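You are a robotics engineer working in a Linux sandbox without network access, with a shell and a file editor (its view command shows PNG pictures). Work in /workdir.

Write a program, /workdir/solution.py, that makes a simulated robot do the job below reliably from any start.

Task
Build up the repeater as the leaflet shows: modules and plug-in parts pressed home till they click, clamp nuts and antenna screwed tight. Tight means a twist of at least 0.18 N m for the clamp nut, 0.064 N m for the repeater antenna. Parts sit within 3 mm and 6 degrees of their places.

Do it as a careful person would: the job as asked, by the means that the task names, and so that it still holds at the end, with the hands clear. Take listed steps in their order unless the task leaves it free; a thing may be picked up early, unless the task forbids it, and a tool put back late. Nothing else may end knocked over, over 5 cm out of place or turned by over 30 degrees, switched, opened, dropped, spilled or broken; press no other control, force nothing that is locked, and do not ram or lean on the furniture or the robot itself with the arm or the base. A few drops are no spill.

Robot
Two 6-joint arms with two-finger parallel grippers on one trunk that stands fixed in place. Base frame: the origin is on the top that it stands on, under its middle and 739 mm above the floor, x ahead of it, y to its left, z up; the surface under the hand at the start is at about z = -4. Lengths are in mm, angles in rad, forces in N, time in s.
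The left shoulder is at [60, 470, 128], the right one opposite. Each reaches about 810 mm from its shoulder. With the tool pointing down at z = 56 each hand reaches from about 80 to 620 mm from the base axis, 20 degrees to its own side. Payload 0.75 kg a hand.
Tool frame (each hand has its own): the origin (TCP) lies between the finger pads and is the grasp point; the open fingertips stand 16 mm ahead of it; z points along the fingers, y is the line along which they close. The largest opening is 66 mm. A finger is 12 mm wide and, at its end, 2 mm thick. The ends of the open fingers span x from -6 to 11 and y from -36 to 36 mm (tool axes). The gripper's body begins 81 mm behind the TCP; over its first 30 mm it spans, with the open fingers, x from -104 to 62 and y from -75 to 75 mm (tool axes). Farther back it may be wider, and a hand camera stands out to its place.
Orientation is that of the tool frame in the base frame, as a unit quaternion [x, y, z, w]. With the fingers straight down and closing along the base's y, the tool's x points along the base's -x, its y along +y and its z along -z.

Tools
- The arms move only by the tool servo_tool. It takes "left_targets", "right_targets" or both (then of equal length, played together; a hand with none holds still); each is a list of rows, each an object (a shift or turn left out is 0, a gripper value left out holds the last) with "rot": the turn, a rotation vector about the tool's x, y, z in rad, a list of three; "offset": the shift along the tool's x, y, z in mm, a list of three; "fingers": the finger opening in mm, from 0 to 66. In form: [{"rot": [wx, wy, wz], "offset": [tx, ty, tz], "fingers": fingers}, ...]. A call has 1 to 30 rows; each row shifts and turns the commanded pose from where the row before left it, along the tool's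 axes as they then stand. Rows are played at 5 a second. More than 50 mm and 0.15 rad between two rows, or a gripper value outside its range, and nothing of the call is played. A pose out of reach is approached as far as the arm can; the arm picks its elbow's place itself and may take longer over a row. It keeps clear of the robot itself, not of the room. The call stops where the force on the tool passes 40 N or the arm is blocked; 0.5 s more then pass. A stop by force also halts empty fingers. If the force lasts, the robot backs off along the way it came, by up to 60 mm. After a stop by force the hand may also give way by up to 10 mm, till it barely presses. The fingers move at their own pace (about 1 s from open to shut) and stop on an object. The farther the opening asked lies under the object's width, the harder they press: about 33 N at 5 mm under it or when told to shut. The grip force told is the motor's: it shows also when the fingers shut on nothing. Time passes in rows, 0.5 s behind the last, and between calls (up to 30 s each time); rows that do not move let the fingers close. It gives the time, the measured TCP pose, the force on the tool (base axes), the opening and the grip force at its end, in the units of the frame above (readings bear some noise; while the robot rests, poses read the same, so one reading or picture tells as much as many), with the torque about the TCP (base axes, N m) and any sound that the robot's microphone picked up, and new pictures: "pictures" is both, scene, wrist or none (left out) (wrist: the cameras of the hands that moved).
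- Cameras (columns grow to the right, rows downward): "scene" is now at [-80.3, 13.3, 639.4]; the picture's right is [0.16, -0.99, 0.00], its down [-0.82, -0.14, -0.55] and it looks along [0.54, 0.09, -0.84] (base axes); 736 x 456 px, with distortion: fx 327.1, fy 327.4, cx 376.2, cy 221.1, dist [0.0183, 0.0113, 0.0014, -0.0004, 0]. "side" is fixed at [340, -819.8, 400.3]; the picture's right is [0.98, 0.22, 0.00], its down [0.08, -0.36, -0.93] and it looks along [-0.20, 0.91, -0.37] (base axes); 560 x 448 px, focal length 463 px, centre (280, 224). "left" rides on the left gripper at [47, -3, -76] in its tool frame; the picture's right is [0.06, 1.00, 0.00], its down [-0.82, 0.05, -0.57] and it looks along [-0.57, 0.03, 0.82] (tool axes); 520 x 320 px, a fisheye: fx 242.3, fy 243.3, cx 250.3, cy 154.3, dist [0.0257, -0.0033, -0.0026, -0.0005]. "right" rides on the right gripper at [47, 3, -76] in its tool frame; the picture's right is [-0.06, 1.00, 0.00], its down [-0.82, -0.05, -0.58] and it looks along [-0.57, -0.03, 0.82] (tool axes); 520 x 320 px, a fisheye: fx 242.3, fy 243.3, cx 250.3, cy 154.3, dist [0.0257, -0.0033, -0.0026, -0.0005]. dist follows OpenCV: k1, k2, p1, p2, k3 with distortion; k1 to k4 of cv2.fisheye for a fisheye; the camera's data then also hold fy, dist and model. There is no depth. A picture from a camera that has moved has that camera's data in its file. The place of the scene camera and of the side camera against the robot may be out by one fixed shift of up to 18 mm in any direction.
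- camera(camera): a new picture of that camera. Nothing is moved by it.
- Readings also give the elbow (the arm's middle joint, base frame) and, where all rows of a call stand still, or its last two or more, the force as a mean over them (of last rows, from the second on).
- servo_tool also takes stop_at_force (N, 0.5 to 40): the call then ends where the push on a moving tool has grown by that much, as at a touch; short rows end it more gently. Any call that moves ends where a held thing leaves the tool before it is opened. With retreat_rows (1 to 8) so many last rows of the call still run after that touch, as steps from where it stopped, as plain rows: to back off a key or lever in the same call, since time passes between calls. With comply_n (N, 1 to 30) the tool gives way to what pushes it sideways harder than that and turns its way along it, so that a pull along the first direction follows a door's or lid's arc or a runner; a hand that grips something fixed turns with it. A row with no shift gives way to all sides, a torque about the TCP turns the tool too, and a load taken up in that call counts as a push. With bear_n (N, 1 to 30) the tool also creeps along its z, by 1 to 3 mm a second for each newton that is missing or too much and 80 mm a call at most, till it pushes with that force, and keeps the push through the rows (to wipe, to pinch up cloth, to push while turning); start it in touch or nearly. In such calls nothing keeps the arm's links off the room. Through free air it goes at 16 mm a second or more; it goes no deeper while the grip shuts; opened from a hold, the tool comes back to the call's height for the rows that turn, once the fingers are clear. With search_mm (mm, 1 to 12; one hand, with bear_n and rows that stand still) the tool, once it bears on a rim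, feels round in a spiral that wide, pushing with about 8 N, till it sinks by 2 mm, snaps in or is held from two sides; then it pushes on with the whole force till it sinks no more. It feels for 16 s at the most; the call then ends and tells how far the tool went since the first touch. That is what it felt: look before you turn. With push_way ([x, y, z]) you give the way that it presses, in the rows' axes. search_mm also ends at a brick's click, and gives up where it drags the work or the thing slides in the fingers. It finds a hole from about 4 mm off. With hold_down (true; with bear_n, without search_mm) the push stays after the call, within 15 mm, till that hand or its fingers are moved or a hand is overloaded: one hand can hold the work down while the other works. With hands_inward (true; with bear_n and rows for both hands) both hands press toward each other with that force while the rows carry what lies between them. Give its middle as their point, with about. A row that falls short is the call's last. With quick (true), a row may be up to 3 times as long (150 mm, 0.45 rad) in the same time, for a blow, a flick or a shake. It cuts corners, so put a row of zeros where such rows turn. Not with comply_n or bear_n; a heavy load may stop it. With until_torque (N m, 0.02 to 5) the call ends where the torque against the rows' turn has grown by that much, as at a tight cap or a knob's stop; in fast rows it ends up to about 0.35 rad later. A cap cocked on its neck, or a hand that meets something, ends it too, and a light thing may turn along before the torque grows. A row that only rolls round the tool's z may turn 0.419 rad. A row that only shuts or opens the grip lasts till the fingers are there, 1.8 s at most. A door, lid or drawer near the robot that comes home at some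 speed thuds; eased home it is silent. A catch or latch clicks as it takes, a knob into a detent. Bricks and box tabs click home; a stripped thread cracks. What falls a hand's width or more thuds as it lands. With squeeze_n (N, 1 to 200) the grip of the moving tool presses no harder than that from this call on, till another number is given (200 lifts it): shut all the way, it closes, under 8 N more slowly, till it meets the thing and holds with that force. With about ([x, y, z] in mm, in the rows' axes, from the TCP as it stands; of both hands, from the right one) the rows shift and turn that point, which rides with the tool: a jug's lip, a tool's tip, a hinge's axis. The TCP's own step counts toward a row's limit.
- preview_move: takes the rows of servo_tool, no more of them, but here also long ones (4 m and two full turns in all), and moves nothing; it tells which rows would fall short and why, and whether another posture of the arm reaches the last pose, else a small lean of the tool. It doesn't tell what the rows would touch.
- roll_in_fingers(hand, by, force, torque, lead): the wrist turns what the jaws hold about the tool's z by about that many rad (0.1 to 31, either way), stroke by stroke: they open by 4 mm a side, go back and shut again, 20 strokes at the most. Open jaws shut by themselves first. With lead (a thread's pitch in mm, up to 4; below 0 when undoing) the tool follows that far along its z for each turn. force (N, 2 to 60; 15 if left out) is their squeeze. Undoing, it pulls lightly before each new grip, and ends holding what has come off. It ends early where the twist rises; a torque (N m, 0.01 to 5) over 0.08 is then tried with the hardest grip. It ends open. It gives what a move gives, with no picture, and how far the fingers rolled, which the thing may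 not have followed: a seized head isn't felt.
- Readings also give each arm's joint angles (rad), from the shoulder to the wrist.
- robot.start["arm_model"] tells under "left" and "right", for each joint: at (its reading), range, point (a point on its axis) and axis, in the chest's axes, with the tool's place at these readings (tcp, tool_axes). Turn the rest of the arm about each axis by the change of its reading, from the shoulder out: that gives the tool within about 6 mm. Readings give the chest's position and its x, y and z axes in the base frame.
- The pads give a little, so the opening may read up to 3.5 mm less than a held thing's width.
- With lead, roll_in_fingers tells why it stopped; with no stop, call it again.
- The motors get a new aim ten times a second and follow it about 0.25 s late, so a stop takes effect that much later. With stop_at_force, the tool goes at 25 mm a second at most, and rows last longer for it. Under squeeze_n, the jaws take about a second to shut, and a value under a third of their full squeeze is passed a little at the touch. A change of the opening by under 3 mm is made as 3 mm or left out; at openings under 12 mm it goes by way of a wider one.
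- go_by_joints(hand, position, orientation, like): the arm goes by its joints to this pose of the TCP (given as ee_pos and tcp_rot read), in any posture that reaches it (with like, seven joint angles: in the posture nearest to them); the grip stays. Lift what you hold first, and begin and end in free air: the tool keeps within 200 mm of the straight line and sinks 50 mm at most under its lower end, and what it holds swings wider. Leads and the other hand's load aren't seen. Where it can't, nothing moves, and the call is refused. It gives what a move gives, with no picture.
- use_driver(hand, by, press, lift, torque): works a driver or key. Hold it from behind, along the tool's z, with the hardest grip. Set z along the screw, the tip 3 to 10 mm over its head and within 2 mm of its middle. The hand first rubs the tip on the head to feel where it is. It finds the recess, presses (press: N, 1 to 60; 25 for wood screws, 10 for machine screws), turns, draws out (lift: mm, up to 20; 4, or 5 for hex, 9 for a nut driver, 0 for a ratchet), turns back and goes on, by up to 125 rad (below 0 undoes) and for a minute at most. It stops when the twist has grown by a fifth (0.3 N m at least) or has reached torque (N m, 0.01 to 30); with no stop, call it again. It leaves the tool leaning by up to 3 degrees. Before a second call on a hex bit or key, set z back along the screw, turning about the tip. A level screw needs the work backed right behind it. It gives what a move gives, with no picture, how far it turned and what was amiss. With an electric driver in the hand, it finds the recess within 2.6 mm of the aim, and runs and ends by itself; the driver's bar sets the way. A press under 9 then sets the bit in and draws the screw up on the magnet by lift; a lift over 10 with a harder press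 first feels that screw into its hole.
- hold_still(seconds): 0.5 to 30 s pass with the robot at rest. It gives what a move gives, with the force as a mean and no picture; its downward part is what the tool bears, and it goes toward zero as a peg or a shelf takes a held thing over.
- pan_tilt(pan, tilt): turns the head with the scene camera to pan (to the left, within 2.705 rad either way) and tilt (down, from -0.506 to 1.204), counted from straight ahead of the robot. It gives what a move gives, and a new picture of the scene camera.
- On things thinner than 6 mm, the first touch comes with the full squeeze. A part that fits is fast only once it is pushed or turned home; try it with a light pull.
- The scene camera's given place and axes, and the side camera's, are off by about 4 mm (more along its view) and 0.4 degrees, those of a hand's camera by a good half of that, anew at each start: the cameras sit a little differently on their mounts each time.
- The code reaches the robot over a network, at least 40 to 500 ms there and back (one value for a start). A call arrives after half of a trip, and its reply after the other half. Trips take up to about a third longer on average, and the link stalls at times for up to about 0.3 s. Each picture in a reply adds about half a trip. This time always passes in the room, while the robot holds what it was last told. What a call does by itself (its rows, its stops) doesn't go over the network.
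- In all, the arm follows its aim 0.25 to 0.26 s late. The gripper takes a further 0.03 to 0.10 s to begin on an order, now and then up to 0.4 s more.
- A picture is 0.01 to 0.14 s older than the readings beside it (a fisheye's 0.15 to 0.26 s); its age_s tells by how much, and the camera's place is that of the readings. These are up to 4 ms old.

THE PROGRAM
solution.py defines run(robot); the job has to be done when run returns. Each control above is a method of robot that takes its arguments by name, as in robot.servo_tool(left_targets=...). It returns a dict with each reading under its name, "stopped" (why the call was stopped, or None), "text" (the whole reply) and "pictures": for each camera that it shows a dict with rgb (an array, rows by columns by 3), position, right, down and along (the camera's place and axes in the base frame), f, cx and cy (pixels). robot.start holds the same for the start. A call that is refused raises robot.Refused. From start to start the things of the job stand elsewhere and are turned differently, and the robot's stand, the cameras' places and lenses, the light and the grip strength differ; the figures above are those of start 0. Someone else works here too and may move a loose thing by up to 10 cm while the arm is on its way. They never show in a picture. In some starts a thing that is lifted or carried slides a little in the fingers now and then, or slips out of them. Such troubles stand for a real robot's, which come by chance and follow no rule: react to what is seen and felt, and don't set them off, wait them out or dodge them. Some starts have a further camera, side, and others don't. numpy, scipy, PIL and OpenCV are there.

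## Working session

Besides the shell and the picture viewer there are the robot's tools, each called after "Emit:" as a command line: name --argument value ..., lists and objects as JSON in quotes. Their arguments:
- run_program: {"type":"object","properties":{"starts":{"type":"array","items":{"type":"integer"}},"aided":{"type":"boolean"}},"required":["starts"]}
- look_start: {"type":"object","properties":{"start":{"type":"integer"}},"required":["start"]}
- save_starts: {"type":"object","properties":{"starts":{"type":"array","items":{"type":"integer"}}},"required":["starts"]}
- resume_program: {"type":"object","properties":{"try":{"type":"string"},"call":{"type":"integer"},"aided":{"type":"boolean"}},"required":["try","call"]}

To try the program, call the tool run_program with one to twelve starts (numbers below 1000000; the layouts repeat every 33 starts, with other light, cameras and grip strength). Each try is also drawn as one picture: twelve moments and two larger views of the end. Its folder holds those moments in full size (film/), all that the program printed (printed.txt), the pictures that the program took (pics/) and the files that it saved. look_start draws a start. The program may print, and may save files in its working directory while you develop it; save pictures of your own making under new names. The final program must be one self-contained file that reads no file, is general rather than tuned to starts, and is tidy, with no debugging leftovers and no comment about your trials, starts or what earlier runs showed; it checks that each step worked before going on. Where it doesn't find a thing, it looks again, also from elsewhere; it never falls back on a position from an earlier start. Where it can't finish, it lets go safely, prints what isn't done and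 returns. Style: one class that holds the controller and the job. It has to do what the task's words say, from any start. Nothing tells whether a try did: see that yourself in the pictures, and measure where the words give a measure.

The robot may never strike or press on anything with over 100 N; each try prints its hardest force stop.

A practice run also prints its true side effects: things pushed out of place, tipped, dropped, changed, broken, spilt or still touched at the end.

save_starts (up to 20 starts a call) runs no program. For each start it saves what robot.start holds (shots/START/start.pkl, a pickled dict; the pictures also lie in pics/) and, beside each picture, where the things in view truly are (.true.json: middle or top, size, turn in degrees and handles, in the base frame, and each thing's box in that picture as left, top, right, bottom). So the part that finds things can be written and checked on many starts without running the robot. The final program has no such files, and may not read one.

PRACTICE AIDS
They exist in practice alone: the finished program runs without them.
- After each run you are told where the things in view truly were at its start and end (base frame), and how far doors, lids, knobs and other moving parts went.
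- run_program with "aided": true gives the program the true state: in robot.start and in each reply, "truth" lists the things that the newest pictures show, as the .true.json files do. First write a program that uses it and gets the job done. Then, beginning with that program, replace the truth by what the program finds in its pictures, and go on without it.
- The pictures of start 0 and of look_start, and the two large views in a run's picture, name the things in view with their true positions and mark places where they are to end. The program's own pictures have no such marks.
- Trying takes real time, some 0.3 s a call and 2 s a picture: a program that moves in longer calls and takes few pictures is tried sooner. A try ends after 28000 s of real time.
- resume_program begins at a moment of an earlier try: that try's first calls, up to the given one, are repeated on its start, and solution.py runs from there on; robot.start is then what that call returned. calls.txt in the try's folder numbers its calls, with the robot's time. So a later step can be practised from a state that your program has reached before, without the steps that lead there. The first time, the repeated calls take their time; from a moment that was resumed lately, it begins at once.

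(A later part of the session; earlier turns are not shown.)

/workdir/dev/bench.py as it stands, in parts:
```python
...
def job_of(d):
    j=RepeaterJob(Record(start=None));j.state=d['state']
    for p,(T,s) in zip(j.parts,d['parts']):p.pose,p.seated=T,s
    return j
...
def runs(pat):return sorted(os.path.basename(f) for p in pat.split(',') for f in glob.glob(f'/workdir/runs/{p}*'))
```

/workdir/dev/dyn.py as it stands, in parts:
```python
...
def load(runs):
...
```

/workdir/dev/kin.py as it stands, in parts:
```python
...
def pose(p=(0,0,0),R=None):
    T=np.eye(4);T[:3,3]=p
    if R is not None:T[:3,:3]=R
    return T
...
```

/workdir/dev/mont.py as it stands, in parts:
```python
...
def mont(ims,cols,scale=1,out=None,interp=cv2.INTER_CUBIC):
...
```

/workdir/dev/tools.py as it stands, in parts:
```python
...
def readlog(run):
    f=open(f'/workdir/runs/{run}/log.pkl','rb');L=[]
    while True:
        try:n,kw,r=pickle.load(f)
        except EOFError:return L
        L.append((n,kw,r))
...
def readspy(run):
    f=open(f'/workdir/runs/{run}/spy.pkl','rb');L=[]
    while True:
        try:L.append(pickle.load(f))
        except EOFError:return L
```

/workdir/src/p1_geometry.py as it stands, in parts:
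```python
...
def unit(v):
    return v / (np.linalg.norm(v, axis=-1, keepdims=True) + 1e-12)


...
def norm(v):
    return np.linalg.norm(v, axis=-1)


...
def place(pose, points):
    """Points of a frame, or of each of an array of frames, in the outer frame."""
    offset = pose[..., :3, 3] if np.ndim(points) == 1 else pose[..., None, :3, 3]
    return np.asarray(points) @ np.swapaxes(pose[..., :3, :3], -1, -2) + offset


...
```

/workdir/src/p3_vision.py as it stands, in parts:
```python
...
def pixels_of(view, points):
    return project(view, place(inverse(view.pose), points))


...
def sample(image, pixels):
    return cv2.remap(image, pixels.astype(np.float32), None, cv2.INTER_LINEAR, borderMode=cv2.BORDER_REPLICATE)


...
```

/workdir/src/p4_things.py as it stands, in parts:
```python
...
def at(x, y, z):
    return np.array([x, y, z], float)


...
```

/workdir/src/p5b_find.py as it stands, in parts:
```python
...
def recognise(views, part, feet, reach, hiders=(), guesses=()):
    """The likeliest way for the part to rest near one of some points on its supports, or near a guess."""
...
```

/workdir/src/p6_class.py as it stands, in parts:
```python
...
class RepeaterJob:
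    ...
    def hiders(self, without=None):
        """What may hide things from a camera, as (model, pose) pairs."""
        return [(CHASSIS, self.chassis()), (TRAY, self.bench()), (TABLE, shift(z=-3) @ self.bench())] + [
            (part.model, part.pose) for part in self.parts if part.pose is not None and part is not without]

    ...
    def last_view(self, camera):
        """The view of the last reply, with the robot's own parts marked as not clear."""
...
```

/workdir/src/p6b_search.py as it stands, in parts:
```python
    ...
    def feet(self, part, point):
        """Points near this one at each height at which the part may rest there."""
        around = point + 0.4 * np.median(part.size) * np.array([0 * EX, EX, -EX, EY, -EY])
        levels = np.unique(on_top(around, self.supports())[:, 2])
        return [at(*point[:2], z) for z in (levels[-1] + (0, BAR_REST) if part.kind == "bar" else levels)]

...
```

```bash
cd /workdir && cat dev/spy.py dev/x1.py dev/x3.py dev/build.py dev/harness.py dev/ed.py dev/bench.py dev/bA.py dev/bB.py dev/bV.py dev/lg.sh dev/sum.py dev/ov.py dev/zoom.py dev/pics.py dev/tools.py; ls runs
```

```text
# ---- dev instrumentation
exec(open('/workdir/dev/tools.py').read())
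SPY=Record(job=None,n=0,f=None,ctx='')
def say(*a): SPY.job.robot.say(*[np.round(x,1) if isinstance(x,np.ndarray) and x.size>2 else x for x in a])
def keep(tag,**k):
    if SPY.f is None:SPY.f=open('spy.pkl','wb');os.makedirs('ov',exist_ok=True)
    j=SPY.job;pickle.dump((tag,j.robot.n,dict(k,parts=[(p.pose,p.seated) for p in j.parts],state=j.state)),SPY.f);SPY.f.flush()
def overlay(tag,sights):
    os.makedirs('ov',exist_ok=True);cv2.imwrite(f'ov/{SPY.job.robot.n:04d}_{tag.replace(" ","_")}.jpg',draw(sights,2,text=f'#{SPY.job.robot.n} {tag}'),[1,80])
def B(p,T=None): return place(inverse(SPY.job.bench()),place(p.pose if T is None else T,p.middle)).round()
def _wrap():
    global refit,recognise,fit,find_grip
    r0,c0,f0,h0=refit,recognise,fit,find_grip
    D=lambda part,a,b:step_of(inverse(a@shift(*part.middle))@b@shift(*part.middle))*U
    def fit(*a,**k):
        r=f0(*a,**k);SPY.fit=r;return r
    def refit(view,part,pose,spread,hiders=(),tries=2):
        r=r0(view,part,pose,spread,hiders,tries);who=sys._getframe(1).f_code.co_name
        if who not in('<genexpr>','recognise','find_grip','check_neighbours','find_seat'):
            say(f' {who} {r.share:.2f}/{r.sought.sum():.0f}',D(part,pose,r.pose))
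            overlay(who,[sight_of(view,part.model,r.pose,hiders=hiders)]);keep(who,view=slim(view),name=part.name,pose=pose,out=r.pose,spread=spread)
        elif who=='find_seat':say(f' host {r.share:.2f}/{r.sought.sum():.0f}',D(part,pose,r.pose))
        elif who=='check_neighbours' and r.share<.55 and r.sought[0]>20:say(f' neighbour {part.name} {r.share:.2f}/{r.sought.sum():.0f}')
        return r
    def find_grip(view,part,tool,grip,expected):
        r,sl=h0(view,part,tool,grip,expected);d=D(part,tool@grip,r.pose);say(f' {"SLID" if sl else "grip"} {r.share:.2f}/{r.sought.sum():.0f}',d)
        overlay('grip',[sight_of(view,part.model,r.pose)]);keep('grip',view=slim(view),name=part.name,tool=tool,grip=grip,expected=expected,out=r.pose);return r,sl
    def recognise(view,part,feet,reach,hiders=(),guesses=()):
        r=c0(view,part,feet,reach,hiders,guesses)
        if sys._getframe(1).f_code.co_name=='inspect':
            say(f' inspect {part.name} {view.hand} {r.share:.2f}',r.sure,B(part,r.pose),r.pose[2,:3]);overlay('rec',[sight_of(view,part.model,r.pose,hiders=hiders)])
            keep('rec',view=slim(view),name=part.name,feet=feet,reach=reach,out=r.pose,guesses=guesses)
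        else:SPY.tried.setdefault(part.name,[]).append(r)
        return r
    J=RepeaterJob;g0=J.register
    def register(s,view,*a,**k):
        p=view.pose;ok=g0(s,view,*a,**k);r=SPY.fit
        say(' register',ok if r.sought.sum()>70 else 'True-few',r.shares.round(2).tolist(),r.sought.round().tolist(),difference(view.pose,p)*U,s.state[28:]*[1,1,57.3]);return ok
    J.register=register
    s0=J.search
    def search(s,parts,views,*a):
        SPY.tried={};t=time.process_time();keep('search',views=[slim(v) for v in views],name=[p.name for p in parts],a=a);s0(s,parts,views,*a)
        for p in parts:say(' found' if len(parts)>1 else 'SEARCH',p.name,None if p.pose is None else B(p),' '.join(f'{r.share:.2f}'+'*'*(r.pose is p.pose) for r in SPY.tried.get(p.name,[])))
    J.search=search
    p0=J.plan
    def plan(s,part,*a,**k):
        snapshot(s);m=p0(s,part,*a,**k);tl=lambda T:np.degrees(np.arccos(-T[2,2]))*np.sign(T[2,0]+1e-6);end=s.chassis()@part.seat@m.twin if m.stop is None else m.stop
        say(f'PLAN {part.name} {m.hand} w{m.width:.0f} c{m.cost:.1f} g{part.grasps.costs[m.index]:.1f} {tl(part.pose@m.grasp):.0f}>{tl(end@m.grasp):.0f}','seat' if m.stop is None else B(part,m.stop));return m
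    J.plan=plan
    f1=J.fingers
    def fingers(s,hand,w,**k):
        T=s.tool(hand);f1(s,hand,w,**k);say(f' fingers {w:.0f} ->',s.opening(hand),'off',difference(T,tool_at(hand,s.goals[hand]))[:3],'moved',difference(s.tool(hand),T)[:3])
    J.fingers=fingers
    m0=J.miss
    def miss(s,hand,seat):
        m=m0(s,hand,seat);say('miss',m*U,F(s,hand));return m
    J.miss=miss
    l0=J.glide
    def glide(s,hand,pose,*a,**k):
        l0(s,hand,pose,*a,**k);f=sys._getframe(1)
        if f.f_code.co_name=='press' and 'push' in k:say(' press',hand,k['push'],difference(s.tool(hand),f.f_locals['pose'])[:3],F(s,hand))
    J.glide=glide
    i0=J.install
    def install(s,part):
        snapshot(s);say('BEGIN',part.name);r=i0(s,part);say('DONE' if r is None else 'GAVE UP',part.name);return r
    J.install=install
    def mishap(s,part,t):say('MISHAP',t);print(f'#{s.robot.n}',part.name,t[-95:-48] if 'stopped' in t else t[:50])
    J.mishap=mishap
    k0=J.stroke
    def stroke(s,part,hand,pose,angle,**k):
        r=k0(s,part,hand,pose,angle,**k);say(f' stroke {angle} {k.get("until_torque",0):.2f}',r,SPY.roll[-2]);return r
    J.stroke=stroke;k1=J.roll;SPY.roll=[]
    def roll(s,hand,angle,**k):
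        q=s.joints(hand)[5];g=tool_at(hand,s.goals[hand]);k1(s,hand,angle,**k);SPY.roll.append(f'{s.joints(hand)[5]-q:.2f} {difference(s.tool(hand),g)[:3].round(1)} {F(s,hand)} {s.reading[hand+"_wrist_torque"][2]} {s.opening(hand)} {s.reading[hand+"_grasp_force"]}')
    J.roll=roll
    J.margin=lambda s,part,hand,grasp:all(s.stroke(part,hand,grasp,1.0,until_torque=f*TORQUES[part.kind]) for f in (1.25,1.5,1.8))
_wrap()
def true_of(j,p):
    w=p.name.split()
    return [(t['centre'],t['yaw'],t['tilt'],t['foot_top_z']) for t in j.robot.truth or [] if w[-1] in t['name'] and (w[0] in t['name'] or w[-1]=='fuse')]
def F(j,h): return np.array(j.reading.get(h+'_mean force') or j.reading[h+'_contact_force'])
def snapshot(j):
    d={k:v for k,v in vars(j).items() if k not in('robot','reading','parts','held','views')};d['parts']=[{k:v for k,v in vars(p).items() if k in('pose','seated')} for p in j.parts]
    d['held']=[p is j.held for p in j.parts];os.makedirs('snap',exist_ok=True);pickle.dump(d,open(f'snap/{j.robot.n}.pkl','wb'))
def restore(j,path):
    d=pickle.load(open('/workdir/runs/'+path,'rb'))
    for p,q,h in zip(j.parts,d.pop('parts'),d.pop('held')):
        vars(p).update(q)
        if h:j.held=p
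    vars(j).update(d)
def run(robot):
    robot=Rec(robot);j=SPY.job=RepeaterJob(robot)
    if RESUME:restore(j,RESUME)
    else:j.find_mounts();j.search(j.parts,j.survey())
    for p in j.parts:
        if not p.seated and j.install(p):
            print('GAVE UP',p.name);j.back_off()
            if p.kind in('module','bar'):break
    j.park()
RESUME=None
RESUME=None
def previews(j,count):
    rng=np.random.default_rng(int(os.getcwd().split('start')[-1]));out=[]
    for hand in HANDS:
        n=0
        while n<count:
            r,a=rng.uniform(90,340),rng.uniform(-2.2,2.2);p=SHOULDERS[hand]*(1,1,0)+(r*np.cos(a),r*np.sin(a),rng.choice([25,25,60,120,220]))
            if n%4==3:p=at(rng.uniform(-20,220),rng.uniform(-220,220),rng.choice([25,60,120,220]))
            T=shift(*p)@turn('z',rng.uniform(0,6.3))@turn('y',np.pi+rng.uniform(-1.1,1.1));q=joints_for(hand,T)
            if joint_room(q)<-.1 or j.room_at(hand,q,OPEN,[(STAND,np.eye(4)),(TABLE,np.eye(4))])<0:continue
            n+=1;last=j.aims[hand];rows=[];path=np.linspace(joints_for(hand,last),q,13)[1:]
            for g in path:
                P=tool_at(hand,g);s=step_of(inverse(last)@P);rows.append({'offset':s[:3].tolist(),'rot':s[3:].tolist()});last=P
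            try:t=j.robot.r.preview_move(**{hand+'_targets':rows})['text']
            except j.robot.Refused as e:t='REFUSED '+str(e)
            out.append((hand,path,t))
    pickle.dump(out,open('prev.pkl','wb'))
def run(robot):
    robot=Rec(robot);j=SPY.job=RepeaterJob(robot)
    j.find_mounts();j.search(j.parts,j.survey())
    for p in j.parts:
        say('BEGIN',p.name)
        try:j.locate(p)
        except RuntimeError as e:print(p.name,e);continue
        if p.kind=='knob':
            for a in (0,2.1,4.2):
                try:j.look_at(HANDS,place(p.pose,p.middle),115,at(np.cos(a),np.sin(a),.9),without=p);say('KNOBVIEW')
                except RuntimeError as e:print(e)
    snapshot(j);j.park();previews(j,40)
# build.py [tail.py]: writes solution.py = src/* (+ a dev tail)
import glob,sys
def text(): return ''.join(open(f).read() for f in sorted(glob.glob('/workdir/src/p*.py')))
if __name__=='__main__':
    t=text()
    for f in sys.argv[1:]: t+='\n\n'+open(f).read()
    compile(t,'solution.py','exec');open('/workdir/solution.py','w').write(t);print(len(t.split('\n')),'lines')
import os,sys
os.environ.setdefault('OPENBLAS_NUM_THREADS','1');sys.path.insert(0,'/workdir/dev')
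import build
_f=f'/tmp/built_{os.getpid()%7}.py';open(_f,'w').write(build.text())
exec(compile(build.text(),_f,'exec'))
exec(compile(open('/workdir/dev/tools.py').read(),'/workdir/dev/tools.py','exec'))
def sub(f,a,b,n=1):
    f='/workdir/'+f if '/' in f else __import__('glob').glob(f'/workdir/src/{f}_*.py')[0]
    t=open(f).read();assert t.count(a)>=1,('missing',a[:60]);assert n==0 or t.count(a)==n,(t.count(a),a[:60]);open(f,'w').write(t.replace(a,b))
def swap(f,name,new):
    """replace def name (function or method) by new text"""
    import re
    f='/workdir/'+f if '/' in f else __import__('glob').glob(f'/workdir/src/{f}_*.py')[0]
    L=open(f).read().split('\n');i=[k for k,l in enumerate(L) if re.match(rf'(    )?def {name}\(',l)];assert len(i)==1,(name,i);i=i[0]
    ind=len(L[i])-len(L[i].lstrip());k=i+1
    while k<len(L) and (not L[k].strip() or len(L[k])-len(L[k].lstrip())>ind):k+=1
    while not L[k-1].strip():k-=1
    new=new.strip('\n').split('\n') if new.strip() else []
    if not new:
        while k<len(L)-1 and not L[k].strip():k+=1
    open(f,'w').write('\n'.join(L[:i]+new+L[k:]))
from harness import *
import re,glob
def job_of(d):
    j=RepeaterJob(Record(start=None));j.state=d['state']
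    for p,(T,s) in zip(j.parts,d['parts']):p.pose,p.seated=T,s
    return j
def truths(run):
    f=f'/tmp/tr_{run}.pkl'
    if not os.path.exists(f):pickle.dump([r.get('truth') for _,_,r in readlog(run) if 'refused' not in r],open(f,'wb'))
    return pickle.load(open(f,'rb'))
def true_at(TR,n,name,back=1):
    w=name.split();out={}
    for T in TR[max(n+1-back,0):n+1]:
        for t in T or []:
            if w[-1] in t['name'] and (w[0] in t['name'] or w[-1]=='fuse'):out[tuple(t['centre'])]=t
    return list(out.values())
def runs(pat):return sorted(os.path.basename(f) for p in pat.split(',') for f in glob.glob(f'/workdir/runs/{p}*'))
# bA.py RUNPAT [regex]: re-run inspect's recognise
from bench import *
S={};t0=time.time()
for run in runs(sys.argv[1]):
    TR=truths(run)
    for tag,n,d in readspy(run):
        if tag=='rec' and re.search((sys.argv+[''])[2],d['name']):
            j=job_of(d);p=[p for p in j.parts if p.name==d['name']][0];v=fat(d['view'])
            r=recognise([v],p,d['feet'],d['reach'],j.hiders(p),d['guesses']);c=place(r.pose,p.middle)
            e=min([norm(c-t['centre']) for t in true_at(TR,n,p.name)]+[99 if p.kind not in('nut','antenna') else 0])
            col=credit(v,p,r.pose,j.hiders(p))
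            if e>25 or r.belief<.7:print(f'{run[9:]}#{n} {p.name} {r.belief:.2f} err {e:.0f} col {col:.2f}',r.pose[2,:3].round(1))
            if e<=25:S.setdefault(p.kind+p.paint*(p.kind=='link'),[]).append(r.belief)
for k,s in S.items():print(k,len(s),np.percentile(s,[0,10,50]),end='; ')
print(time.time()-t0)
# bB.py RUNPAT : re-run the first search
from bench import *
import harness
c0=recognise;tried={}
def rec(views,part,*a):
    r=c0(views,part,*a);tried.setdefault(part.name,[]).append(r);return r
harness.recognise=rec
for run in runs(sys.argv[1]):
    TR=truths(run);tag,n,d=[e for e in readspy(run) if e[0]=='search'][0];j=job_of(d);tried.clear();t0=time.process_time()
    j.search(j.parts,[fat(v) for v in d['views']]);out=[]
    for p in j.parts:
        T=true_at(TR,n,p.name,99);R=tried.get(p.name,[]);err=lambda P:min([norm(place(P,p.middle)-t['centre']) for t in T] or [0])
        k=[i for i,r in enumerate(R) if r.pose is p.pose]
        if p.pose is None or err(p.pose)>25:out.append(f'MISS {p.name} '+' '.join(f'{r.belief:.2f}'[1:]+'*'*(r.pose is p.pose)+'T'*int(err(r.pose)<25) for r in R))
        elif k[0]>5 or R[k[0]].belief<.72:out.append(f'{p.name} #{k[0]} {R[k[0]].belief:.2f}')
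    print(run,f'{time.process_time()-t0:.0f}s',' | '.join(out),flush=True)
# bV.py cols size RUN:n,n : re-run recognise and draw
from bench import *
ims=[]
for a in sys.argv[3:]:
    run,ns=a.split(':');run=runs('*'+run)[-1] if '_' not in run else run
    for tag,n,d in readspy(run):
        if tag=='rec' and str(n) in ns.split(','):
            j=job_of(d);p=[p for p in j.parts if p.name==d['name']][0];v=fat(d['view'])
            r=recognise([v],p,d['feet'],d['reach'],j.hiders(p),d['guesses'])
            ims.append(draw([sight_of(v,p.model,r.pose,hiders=j.hiders(p))],3 if p.size.max()<60 else 1.5,int(sys.argv[2]),text=f'{run[9:]}#{n} {r.belief:.2f} {place(inverse(j.bench())@r.pose,p.middle).round()}'))
mont(ims,int(sys.argv[1]),1,'/workdir/v/a.png')
#!/bin/bash
# lg.sh RUN FROM TO [exclude-regex]
awk -F'[# ]' -v a=$2 -v b=$3 '$2>=a && $2<=b' /workdir/runs/$1/dbg.txt | grep -v -E "${4:-SNAP|register True}" | sed 's/  */ /g;s/\[ /[/g;s/ \]/]/g' | cut -c1-${W:-140}
# sum.py regex RUN... : per part summary
import sys,re
for run in sys.argv[2:]:
    cur=None
    for l in open(f'/workdir/runs/{run}/dbg.txt'):
        m=re.match(r'#(\d+) (\d+) (.*)',l)
        if not m:continue
        n,t,s=int(m[1]),int(m[2]),m[3].strip();nums=lambda:[float(x) for x in re.findall(r'-?\d+\.?\d*',s)]
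        if s.startswith('BEGIN'):cur=[f'{run[9:]}#{n} {s[6:]}:'];t0=t;name=s[6:]
        elif cur is None:continue
        elif s.startswith('PLAN'):cur.append('P'+re.search(r' (l|r)(eft|ight) w',s)[1]+re.search(r'w\d+',s)[0]+re.search(r' -?\d+>-?\d+',s)[0])
        elif s.startswith('miss'):v=nums();cur.append(f'({v[0]:.1f},{v[1]:.1f} h{v[2]:.1f} f{v[8]:.0f})')
        elif s.startswith('SLID'):v=nums();cur.append(f'SLID{sum(x*x for x in v[2:5])**.5:.0f}/{sum(x*x for x in v[5:8])**.5:.0f}')
        elif s.startswith('press'):v=nums();cur.append(f'p{v[0]:.0f}:{v[3]:.0f}')
        elif 'heard' in s:cur.append('<'+re.search(r'heard: *(\w+)',s)[1]+'>')
        elif s.startswith('MISHAP'):cur.append('!'+s[7:][-38:])
        elif s.startswith('stroke'):v=nums();cur.append(f's{v[1]:.2f}{"T" if "True" in s else "F"}'.replace('0.','.') if v[1] else '')
        elif s.startswith(('DONE','GAVE')):
            if re.search(sys.argv[1],name):print(' '.join(filter(None,cur)),f'{t-t0}s',s[:4]*(s[0]=='G'))
            cur=None
# ov.py cols scale RUN:prefix[,prefix..] ... -> v/a.png
import sys,glob,cv2;sys.path.insert(0,'/workdir/dev')
from mont import mont
fs=[]
for a in sys.argv[3:]:
    r,ps=a.split(':')
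    for p in ps.split(','):
        n,_,t=p.partition('_');fs+=sorted(glob.glob(f'/workdir/runs/{r}/ov/{int(n):04d}_{t}*'))
mont(fs,int(sys.argv[1]),float(sys.argv[2]),'/workdir/v/a.png',cv2.INTER_AREA);print(len(fs))
# zoom.py cols scale cx,cy,w,h RUN:n,n -> v/a.png  (crops of the pictures in the replies of these calls)
from harness import *
ims=[];cx,cy,w,h=map(int,sys.argv[3].split(','))
for a in sys.argv[4:]:
    r,ns=a.split(':');L=readlog(r)
    for n in ns.split(','):
        rep=L[int(n)][2]
        for c in rep['pictures']:
            im=(255*(pic(rep,c)['rgb'][...,::-1]/255)**.8).astype(np.uint8)[max(cy-h//2,0):cy+h//2,max(cx-w//2,0):cx+w//2]
            im=cv2.resize(im,None,fx=float(sys.argv[2]),fy=float(sys.argv[2]),interpolation=cv2.INTER_CUBIC);cv2.putText(im,f'{r[4:]} #{n}',(4,14),0,.45,(255,255,255),1);ims.append(im)
mont(ims,int(sys.argv[1]),1,'/workdir/v/a.png')
# pics.py cols scale RUN:n,n -> v/a.png  (pictures in the replies of these calls)
from harness import *
ims=[]
for a in sys.argv[3:]:
    r,ns=a.split(':');L=readlog(r)
    for n in ns.split(','):
        rep=L[int(n)][2]
        for c in rep['pictures']:
            im=(255*(pic(rep,c)['rgb'][...,::-1]/255)**.75).astype(np.uint8).copy();cv2.putText(im,f'{r[4:]} #{n}',(4,14),0,.45,(255,255,255),1);ims.append(im)
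mont(ims,int(sys.argv[1]),float(sys.argv[2]),'/workdir/v/a.png',cv2.INTER_CUBIC)
# dev helpers; needs the names of the solution in the same namespace
import pickle,json,time,sys,os,traceback
sys.path.insert(0,'/workdir/dev')
from mont import mont
np.set_printoptions(precision=2,suppress=True,linewidth=200)
U=np.array([1,1,1,57.3,57.3,57.3])
def loadpic(path):
    d=json.load(open(path.replace('.png','.json'))); d['rgb']=cv2.imread(path)[...,::-1].copy(); return d
def draw(sights,sc=2,crop=None,gamma=.75,text=None):
    v=sights[0].view;im=(255*(np.clip(v.rgb[...,::-1],0,255)/255)**gamma).astype(np.uint8)
    im=cv2.resize(im,None,fx=sc,fy=sc,interpolation=cv2.INTER_CUBIC);allp=[]
    for s in sights:
        l=outline(s)
        if not len(l.pixels):continue
        g,c=find_edges(v,l,np.full(len(l.pixels),2.5));allp.append(l.pixels)
        for p,gg,cc in zip(l.pixels,g,c):
            q=((p+.5)*sc-.5)*4
            cv2.circle(im,(int(q[0]),int(q[1])),4,(0,255,0) if cc>.5 and abs(gg)<1.2 else (0,255,255) if cc>.5 else (0,0,255),-1,cv2.LINE_AA,2)
    if crop:
        c=(allp[0].mean(0)*sc).astype(int) if allp else np.array(im.shape[1::-1])//2
        w,h=(crop,crop) if np.isscalar(crop) else crop
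        x=int(np.clip(c[0]-w//2,0,max(im.shape[1]-w,0)));y=int(np.clip(c[1]-h//2,0,max(im.shape[0]-h,0)));im=im[y:y+h,x:x+w].copy()
    if text: cv2.putText(im,text,(4,14),0,.45,(0,0,0),3);cv2.putText(im,text,(4,14),0,.45,(255,255,255),1)
    return im
def truth(s):
    return json.load(open(f'/workdir/shots/{s}/pics/000_scene.true.json'))['things']
class Rec:
    """logs every call and reply (pictures as png bytes)"""
    def __init__(s,robot):
        s.r=robot;s.start=robot.start;s.Refused=robot.Refused;s.f=open('log.pkl','wb');s.n=0;s.last=robot.start;s.put('start',{},robot.start)
        s.out=open('dbg.txt','w');s.truth=robot.start.get('truth')
    def say(s,*a):
        print(f"#{s.n} {s.last['time_s']:.0f}",*a,file=s.out,flush=True)
    def put(s,name,kw,r):
        r=dict(r);r['pictures']={c:dict(p,rgb=cv2.imencode('.png',np.asarray(p['rgb'],np.uint8))[1]) for c,p in (r.get('pictures') or {}).items()}
        pickle.dump((name,kw,r),s.f);s.f.flush()
    def __getattr__(s,name):
        def f(**kw):
            try:r=getattr(s.r,name)(**kw)
            except s.r.Refused as e:
                s.say('REFUSED',name,e);s.put(name,kw,{'refused':str(e)});raise
            s.n+=1;s.last=r if 'time_s' in r else s.last;s.put(name,kw,r)
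            if r.get('pictures'):s.truth=r.get('truth')
            ex=[l for l in r['text'].split('\n') if l.strip() and not l.startswith(('time_s','left_','right_','chest','head pan','left joints allow','right joints allow','stops so far'))]
            if ex or r['stopped']:s.say(f"   {name}:",str(r['stopped'])[:60],'|',' / '.join(ex)[:500])
            return r
        return f
def readlog(run):
    f=open(f'/workdir/runs/{run}/log.pkl','rb');L=[]
    while True:
        try:n,kw,r=pickle.load(f)
        except EOFError:return L
        L.append((n,kw,r))
def pic(r,c):
    return dict(r['pictures'][c],rgb=cv2.imdecode(r['pictures'][c]['rgb'],1))
def slim(v):
    return dict(vars(v),rgb=cv2.imencode('.png',np.clip(v.rgb+.5,0,255).astype(np.uint8))[1],clear=cv2.imencode('.png',v.clear.astype(np.uint8))[1],slopes={})
def fat(d):
    v=Record(**{'leniency':.5 if d.get('lenient') else .3,**d})
    if v.rgb.ndim<3:v.rgb=cv2.imdecode(v.rgb,1);v.clear=cv2.imdecode(v.clear,0)>0
    v.clear=v.clear.copy();v.rgb=v.rgb.astype(np.float32);v.slopes={};return balanced(v) if vars(v).pop('soft',1) is None else v
def readspy(run):
    f=open(f'/workdir/runs/{run}/spy.pkl','rb');L=[]
    while True:
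        try:L.append(pickle.load(f))
        except EOFError:return L
003_start0
004_start0
004_start1
004_start2
004_start3
005_start0
005_start9
006_start12
006_start19
006_start8
007_start0
007_start3
007_start8
007_start9
008_start8
008_start9
009_start9
010_start9
011_start9
012_start0
012_start2
012_start8
012_start9
013_start0
013_start2
014_start0
015_start0
016_start0
017_start100
017_start101
017_start102
017_start107
017_start108
017_start99
018_start136
018_start137
018_start138
018_start139
018_start140
018_start142
018_start143
018_start157
018_start160
```

View /workdir/start0/pics/000_scene.png

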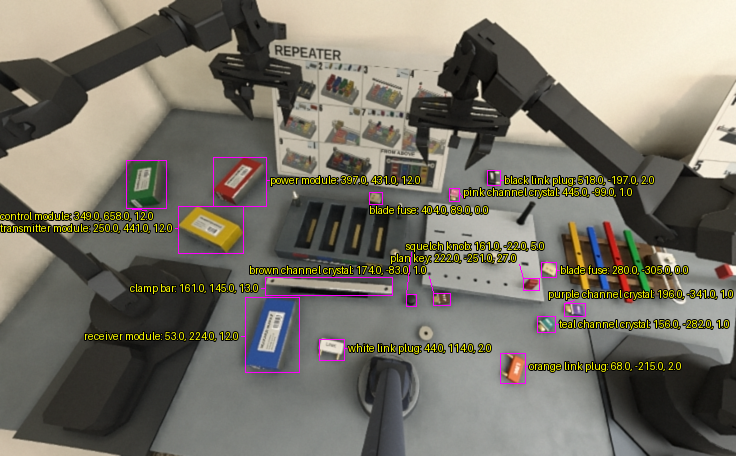

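```bash
cd /workdir && python dev/sum.py . 017_start108 017_start99 | cut -c1-330
```

```text
108#19 power module: Plw60 20>-70 Plw32 50>-40 (0.1,0.7 h24.7 f6) (-0.5,-0.6 h21.5 f2) p5:11 p11:10 <snap> p17:2 111s 
108#59 receiver module: Plw32 0>0 (0.0,0.5 h22.1 f4) p5:12 p11:10 p17:6 <snap> p23:1 56s 
108#82 control module: Plw60 -40>50 Plw32 50>-40 (-0.3,-0.3 h22.8 f2) p5:14 p11:14 p17:11 p23:9 p29:3 <snap> !commanded pose is now the measured one 116s 
108#125 transmitter module: Plw60 20>-70 Plw32 50>-40 (-0.1,0.0 h21.0 f1) p5:10 p11:9 <snap> p17:1 118s 
108#166 clamp bar: Plw16 -10>-10 (0.8,-0.7 h10.0 f3) 52s 
108#184 left clamp nut: Prw25 45>45 (-0.1,1.0 h5.6 f5) s.11F s.11F s.11F s.11F s.11F s.11F s.11F s.11T s.19T s.22T s.27T s.32T 217s 
108#289 right clamp nut: Prw25 0>0 (-0.5,0.2 h6.1 f12) s.11F s.11F s.11F s.11F s.11F s.11F s.11F s.11T s.19F s.19T s.22T s.27T s.32F 212s 
108#397 orange link: Prw44 -30>60 SLID1/1 (0.4,0.7 h1.1 f5) p5:1 p11:1 <snap> p17:-0 74s 
108#423 white link: Prw44 -30>60 (0.1,0.3 h3.2 f5) p5:1 p11:1 p17:1 <snap> p23:-0 68s 
108#448 black link: Prw44 -30>60 SLID1/1 (0.1,1.2 h1.0 f4) p5:1 p11:1 <snap> p17:-0 49s 
108#468 rear fuse: Prw26 8>8 Plw26 -45>45 (-0.6,0.5 h5.3 f12) SLID1/4 (0.2,0.2 h3.8 f9) p5:7 p11:6 p17:6 p23:4 <snap> p29:0 100s 
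108#510 front fuse: Prw26 -0>0 Plw26 -45>45 (0.2,0.7 h4.7 f10) SLID1/3 (-0.3,0.5 h3.5 f10) p5:6 p11:6 p17:3 <snap> p23:-0 115s 
108#554 teal crystal: Prw20 22>23 Plw20 -38>52 (-0.2,0.3 h1.5 f6) p5:2 p11:1 p17:1 <snap> p23:0 100s 
108#592 purple crystal: Prw20 -37>52 (0.2,-0.2 h2.8 f6) p5:2 <snap> p11:0 78s 
108#617 brown crystal: Prw32 30>30 Prw20 -38>52 SLID2/1 (-0.1,0.2 h2.4 f7) p5:0 p11:0 p17:0 <snap> p23:-1 100s 
108#655 pink crystal: Prw20 -0>0 Plw20 -45>45 (0.1,0.5 h2.9 f9) p5:0 p11:0 <snap> p17:-1 110s 
108#694 squelch knob: Prw20 -7>-7 (-0.1,-0.6 h7.4 f11) (-0.3,0.9 h-0.7 f2) p5:1 p11:1 p17:0 <snap> p23:-1 60s 
108#721 plan key: Prw18 -7>-7 (-0.5,-0.2 h5.1 f16) (-1.1,0.0 h5.5 f15) SLID2/4 (-0.1,-0.0 h3.4 f6) p5:4 p11:4 p17:3 p23:2 <snap> p29:-1 69s 
108#754 antenna: Prw12 -15>-15 (0.2,0.5 h4.1 f13) s.04F s.04F s.04F s.04T s.07T s.08T s.10T s.12T 141s 
99#20 power module: Plw60 20>-70 Plw32 -40>50 SLID1/1 SLID2/3 (-0.3,0.1 h21.3 f2) p5:10 p11:9 p17:3 <snap> p23:-0 110s 
99#58 receiver module: Plw60 -40>50 SLID10/1 Plw32 50>-40 (-0.4,0.8 h21.7 f2) p5:13 p11:11 p17:8 <snap> p23:1 100s 
99#95 control module: Plw60 20>-70 Plw32 50>-40 SLID1/2 (0.4,1.4 h24.5 f7) (0.5,1.1 h24.7 f7) (0.5,-0.3 h21.7 f1) p5:11 p11:10 p17:8 <snap> p23:0 114s 
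99#143 transmitter module: Plw60 -40>50 SLID1/0 Plw32 50>-40 (1.0,0.1 h20.1 f1) p5:10 p11:9 <snap> p17:0 98s 
99#181 clamp bar: Plw16 0>0 !commanded pose is now the measured one !no grasp leads to its place !no grasp leads to its place 29s GAVE
```

```bash
cd /workdir && cat > dev/t22.py <<'EOF'
# gather all nut views (rec, pick, grip) -> /tmp/nuts.pkl
from bench import *
out=[]
for run in runs('012,013,014,015,016,017,018'):
    if not os.path.exists(f'/workdir/runs/{run}/spy.pkl'):continue
    for tag,n,d in readspy(run):
        if tag in('rec','pick','grip','check_seat') and ('nut' in d['name'] or 'knob' in d['name']):
            out.append((run,tag,n,d))
pickle.dump(out,open('/tmp/nuts.pkl','wb'))
import collections
print(collections.Counter((r[:3],t,d['name'][-4:]) for r,t,n,d in out))
EOF
cd dev && python t22.py; grep -n "nut" ../runs/017_start107/dbg.txt | head -30
```

```text
Counter({('017', 'grip', ' nut'): 32, ('017', 'grip', 'knob'): 19, ('018', 'rec', ' nut'): 18, ('017', 'check_seat', ' nut'): 12, ('018', 'rec', 'knob'): 11, ('013', 'grip', ' nut'): 10, ('017', 'pick', ' nut'): 10, ('017', 'rec', ' nut'): 9, ('013', 'pick', ' nut'): 3, ('015', 'grip', ' nut'): 3, ('016', 'grip', ' nut'): 3, ('017', 'rec', 'knob'): 3, ('017', 'pick', 'knob'): 3, ('017', 'check_seat', 'knob'): 3, ('013', 'rec', ' nut'): 2, ('012', 'rec', 'knob'): 1, ('012', 'pick', 'knob'): 1, ('014', 'grip', ' nut'): 1})
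17:#19 80  found left clamp nut [379. 132.   7.] 0.95*
18:#19 80  found right clamp nut [332. 170.   7.] 0.14 0.00 0.25 0.17 0.95*
169:#169 510 BEGIN left clamp nut
171:#173 527  inspect left clamp nut right 0.87 True [377. 133.   9.] [-0. -0.  1.]
172:#173 527 PLAN left clamp nut right w25 c4.5 g0.0 -0>0 [ 160. -220.    7.]
178:#185 560 PLAN left clamp nut left w25 c0.1 g0.0 0>0 seat
244:#285 763 DONE left clamp nut
245:#285 763 BEGIN right clamp nut
247:#289 780  inspect right clamp nut right 0.73 True [331. 169.   6.] [-0. -0.  1.]
248:#289 780 PLAN right clamp nut right w25 c0.7 g0.6 -15>-15 seat
264:#305 819  inspect right clamp nut right 0.30 True [108.  47.  46.] [-0.  0.  1.]
267:#307 828 SEARCH right clamp nut [ 79. 144.   7.] 0.27 0.24 0.73 0.80*
269:#311 849  inspect right clamp nut left 0.76 True [ 80. 145.   8.] [-0. -0.  1.]
272:#311 849 PLAN right clamp nut left w25 c1.0 g0.3 -15>-15 seat
288:#327 890  inspect right clamp nut left 0.77 True [116.  46.  97.] [-0. -0.  1.]
289:#327 890 PLAN right clamp nut left w25 c0.1 g0.0 -15>-15 seat
294:#332 902 GAVE UP right clamp nut
```

```bash
cd /workdir && cat > dev/t23.py <<'EOF'
from bench import *
N=pickle.load(open('/tmp/nuts.pkl','rb'));ims=[]
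for run,tag,n,d in N:
    if 'nut' not in d['name'] or tag=='check_seat' or run[:3] not in('017','018'):continue
    if tag=='grip' and run[-3:] not in('107',):continue
    v=fat(d['view']);P=d['out'];c=place(P,at(0,0,7));px=pixels_of(v,c[None])[0];dist=norm(v.pose[:3,3]-c)
    ang=np.degrees(np.arccos(abs(unit(v.pose[:3,3]-c)@P[:3,2])))
    h=int(18*242/dist)
    im=cv2.getRectSubPix(v.rgb,(2*h,2*h),tuple(map(float,px)));im=cv2.resize(im,(140,140),interpolation=cv2.INTER_CUBIC)
    im=(255*(np.clip(im[...,::-1],0,255)/255)**.8).astype(np.uint8).copy();cv2.putText(im,f'{run[9:]}#{n} {ang:.0f} {dist:.0f}',(2,10),0,.35,(0,255,255),1);ims.append(im)
mont(ims,10,1,'/workdir/v/a.png');print(len(ims))
EOF
cd dev && python t23.py
```

```text
51
```

View /workdir/v/a.png

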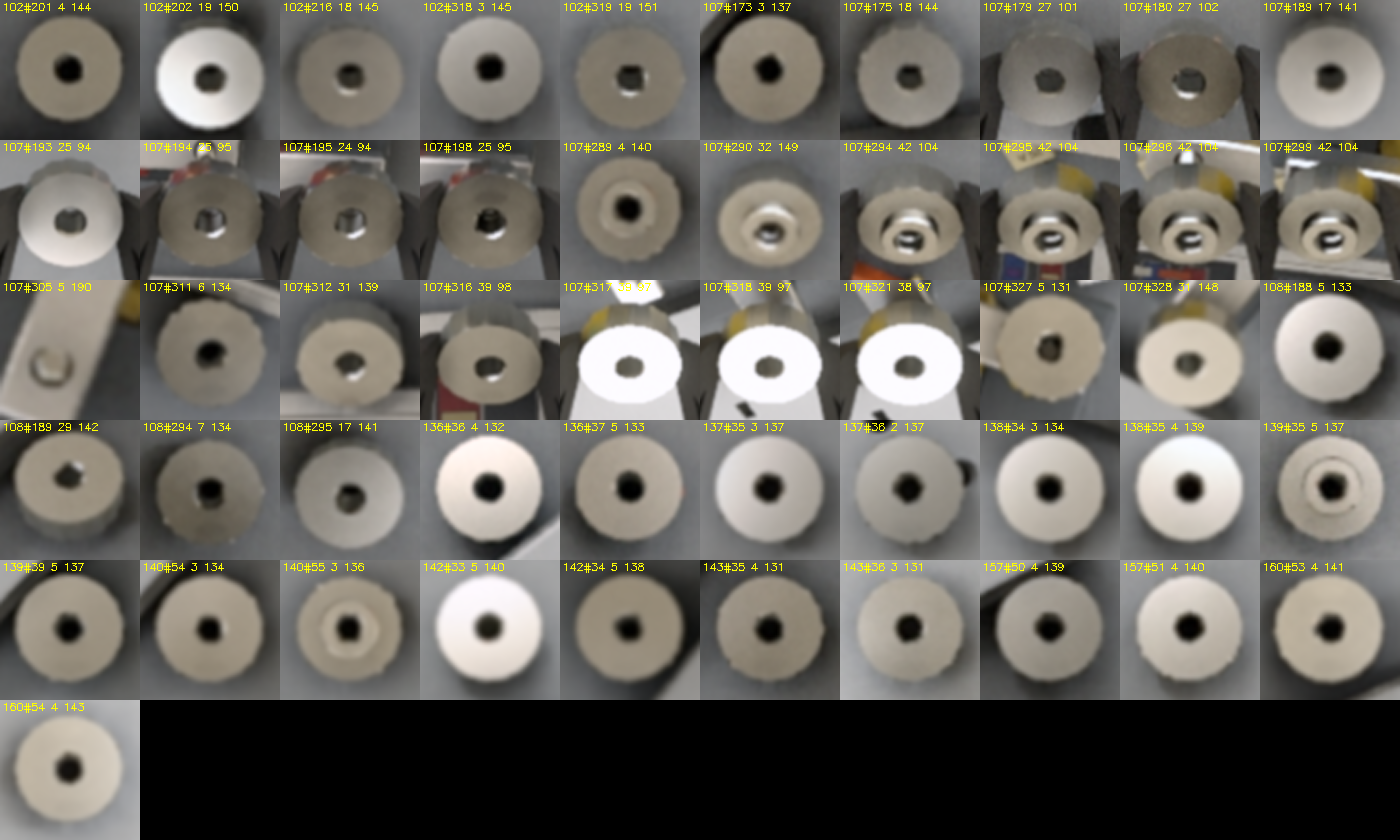

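```bash
cd /workdir && cat > dev/t24.py <<'EOF'
from bench import *
N=pickle.load(open('/tmp/nuts.pkl','rb'));ims=[];res=[]
def rough(v,pose):
    r,a=np.meshgrid(np.arange(4.8,10.6,.4),np.arange(0,6.28,.2))
    z=14 if (v.pose-pose)[:3,3]@pose[:3,2]>0 else 4
    x,y=r*np.cos(a),r*np.sin(a)
    lev=np.log(sample(v.rgb,pixels_of(v,place(pose,np.dstack([x,y,0*r+z])))).mean(-1)+12)
    return abs(lev[:,4:]+lev[:,:-4]-2*lev[:,2:-2]).max(1)
for run,tag,n,d in N:
    if 'nut' not in d['name'] or tag not in('rec','pick'):continue
    j=job_of(d);p=[p for p in j.parts if p.name==d['name']][0];v=fat(d['view']);c=place(d['out'],at(0,0,7))
    r=recognise([v],p,j.feet(p,c),14,j.hiders(p))
    ang=np.degrees(np.arccos(abs(unit(v.pose[:3,3]-c)@r.pose[:3,2])))
    q=rough(v,r.pose)
    res.append((np.percentile(q,75),f'{run[9:]}#{n} a{ang:.0f} b{r.belief:.2f} up{r.pose[2,2]:.0f} {np.percentile(q,[25,50,75,90])*100}'))
res.sort()
for _,s in res[:4]+res[-14:]:print(s)
print(len(res),sum('up-1' in s for _,s in res), sorted(float(s.split()[2][1:]) for _,s in res)[:12])
EOF
cd dev && python t24.py
```

```text
138#34 a3 b0.95 up1 [0.72 1.02 1.62 2.6 ]
157#50 a4 b0.93 up1 [1.08 1.31 1.64 2.35]
2#251 a5 b0.93 up1 [0.91 1.46 1.67 1.96]
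143#36 a3 b0.84 up1 [1.2  1.39 1.76 2.03]
108#295 a17 b0.90 up1 [1.93 2.7  3.43 4.13]
107#328 a31 b0.94 up1 [2.02 2.6  3.49 4.16]
102#319 a19 b0.69 up1 [1.57 2.8  3.71 8.64]
108#189 a29 b0.93 up1 [1.35 2.47 3.87 5.03]
107#312 a31 b0.80 up1 [1.77 2.59 3.97 9.68]
108#294 a7 b0.70 up1 [2.41 3.12 4.09 4.89]
2#266 a19 b0.84 up1 [2.06 2.79 4.22 6.33]
102#216 a18 b0.88 up1 [1.96 2.7  4.79 8.98]
0#206 a21 b0.90 up1 [1.62 2.26 6.79 8.44]
140#55 a3 b0.96 up1 [ 8.24  9.85 11.37 13.47]
107#289 a4 b0.95 up1 [ 8.92 12.07 15.17 17.46]
139#35 a5 b0.93 up1 [15.4  19.   22.76 30.07]
107#290 a32 b0.86 up1 [14.02 20.15 28.66 39.43]
107#305 a6 b0.31 up-1 [13.55 32.46 38.62 47.25]
42 1 [0.31, 0.69, 0.7, 0.74, 0.76, 0.8, 0.84, 0.84, 0.86, 0.87, 0.88, 0.88]
```

```bash
cd /workdir && cat > dev/t23.py <<'EOF'
from bench import *
ims=[]
for run in runs('018_start160,018_start136,018_start139,018_start143'):
    L=readlog(run);S=[e for e in readspy(run) if e[0]=='rec' and 'knob' in e[2]['name']]
    tag,n,d=S[-1];j=job_of(d)
    snap=pickle.load(open(sorted(glob.glob(f'/workdir/runs/{run}/snap/*'))[-1],'rb'));j.mounts=snap['mounts']
    ns=[n]+[int(l.split()[0][1:]) for l in open(f'/workdir/runs/{run}/dbg.txt') if 'KNOBVIEW' in l]
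    for n in ns:
        rep=L[n][2];cam=list(rep['pictures'])[0];j.reading=dict(rep,pictures={cam:pic(rep,cam)});v=j.last_view(cam)
        P=d['out'];c=place(P,at(0,0,9));px=pixels_of(v,c[None])[0];dist=norm(v.pose[:3,3]-c)
        h=int(22*242/dist)
        im=cv2.getRectSubPix(v.rgb,(2*h,2*h),tuple(map(float,px)));im=cv2.resize(im,(170,170),interpolation=cv2.INTER_CUBIC)
        im=(255*(np.clip(im[...,::-1],0,255)/255)**.55).astype(np.uint8).copy();cv2.putText(im,f'{run[9:]}#{n} {dist:.0f}',(2,10),0,.35,(0,255,255),1);ims.append(im)
mont(ims,8,1,'/workdir/v/a.png');print(len(ims))
EOF
cd dev && python t23.py; grep -n knob ../runs/018_start160/dbg.txt | cut -c1-200
```

```text
16
28:#19 78  found squelch knob [477. -23.  10.] 0.41 0.27 0.33 0.35 0.44 0.64 0.63 0.41 0.43 0.42 0.37 0.46 0.41 0.49 0.77* 0.52 0.44 0.37 0.46 0.42 0.39 0.42 0.45 0.34 0.30 0.45
75:#44 205  found squelch knob [353.  47.  28.] 0.50 0.52 0.31 0.37 0.51 0.67* 0.42 0.42 0.65 0.41 0.44 0.37 0.41 0.42 0.39 0.46 0.47 0.43 0.37 0.35 0.42 0.43 0.43 0.24 0.44 0.40
121:#74 357  neighbour squelch knob 0.35/23
125:#76 365 BEGIN squelch knob
127:#77 369  inspect squelch knob right 0.32 True [361.  49.  28.] [ 0. -1. -0.]
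130:#80 382 SEARCH squelch knob [425. 118.   9.] 0.36 0.00 0.36 0.00 0.41 0.00 0.40 0.50 0.21 0.16 0.21 0.22 0.47 0.00 0.38 0.28 0.60 0.78 0.38 0.71 0.37 0.45 0.89*
132:#81 388  inspect squelch knob right 0.03 True [408. 124.  10.] [ 0. -1.  0.]
160:#96 454  found squelch knob [ 400. -165.   10.] 0.44 0.27 0.32 0.33 0.45 0.48 0.42 0.41 0.66* 0.41 0.45 0.45 0.46 0.39 0.36 0.50 0.41 0.44 0.44 0.36 0.51 0.54 0.43 0.42
163:#96 454 SEARCH squelch knob [ 401. -165.   10.] 0.32 0.29 0.39 0.51 0.45 0.61 0.49 0.53 0.67* 0.40 0.45 0.48 0.42 0.41 0.46 0.39 0.45 0.45 0.36 0.50 0.41 0.44 0.44 0.36 0.43 0.42
165:#98 475  inspect squelch knob right 0.56 True [ 392. -176.   10.] [ 0. -1. -0.]
```

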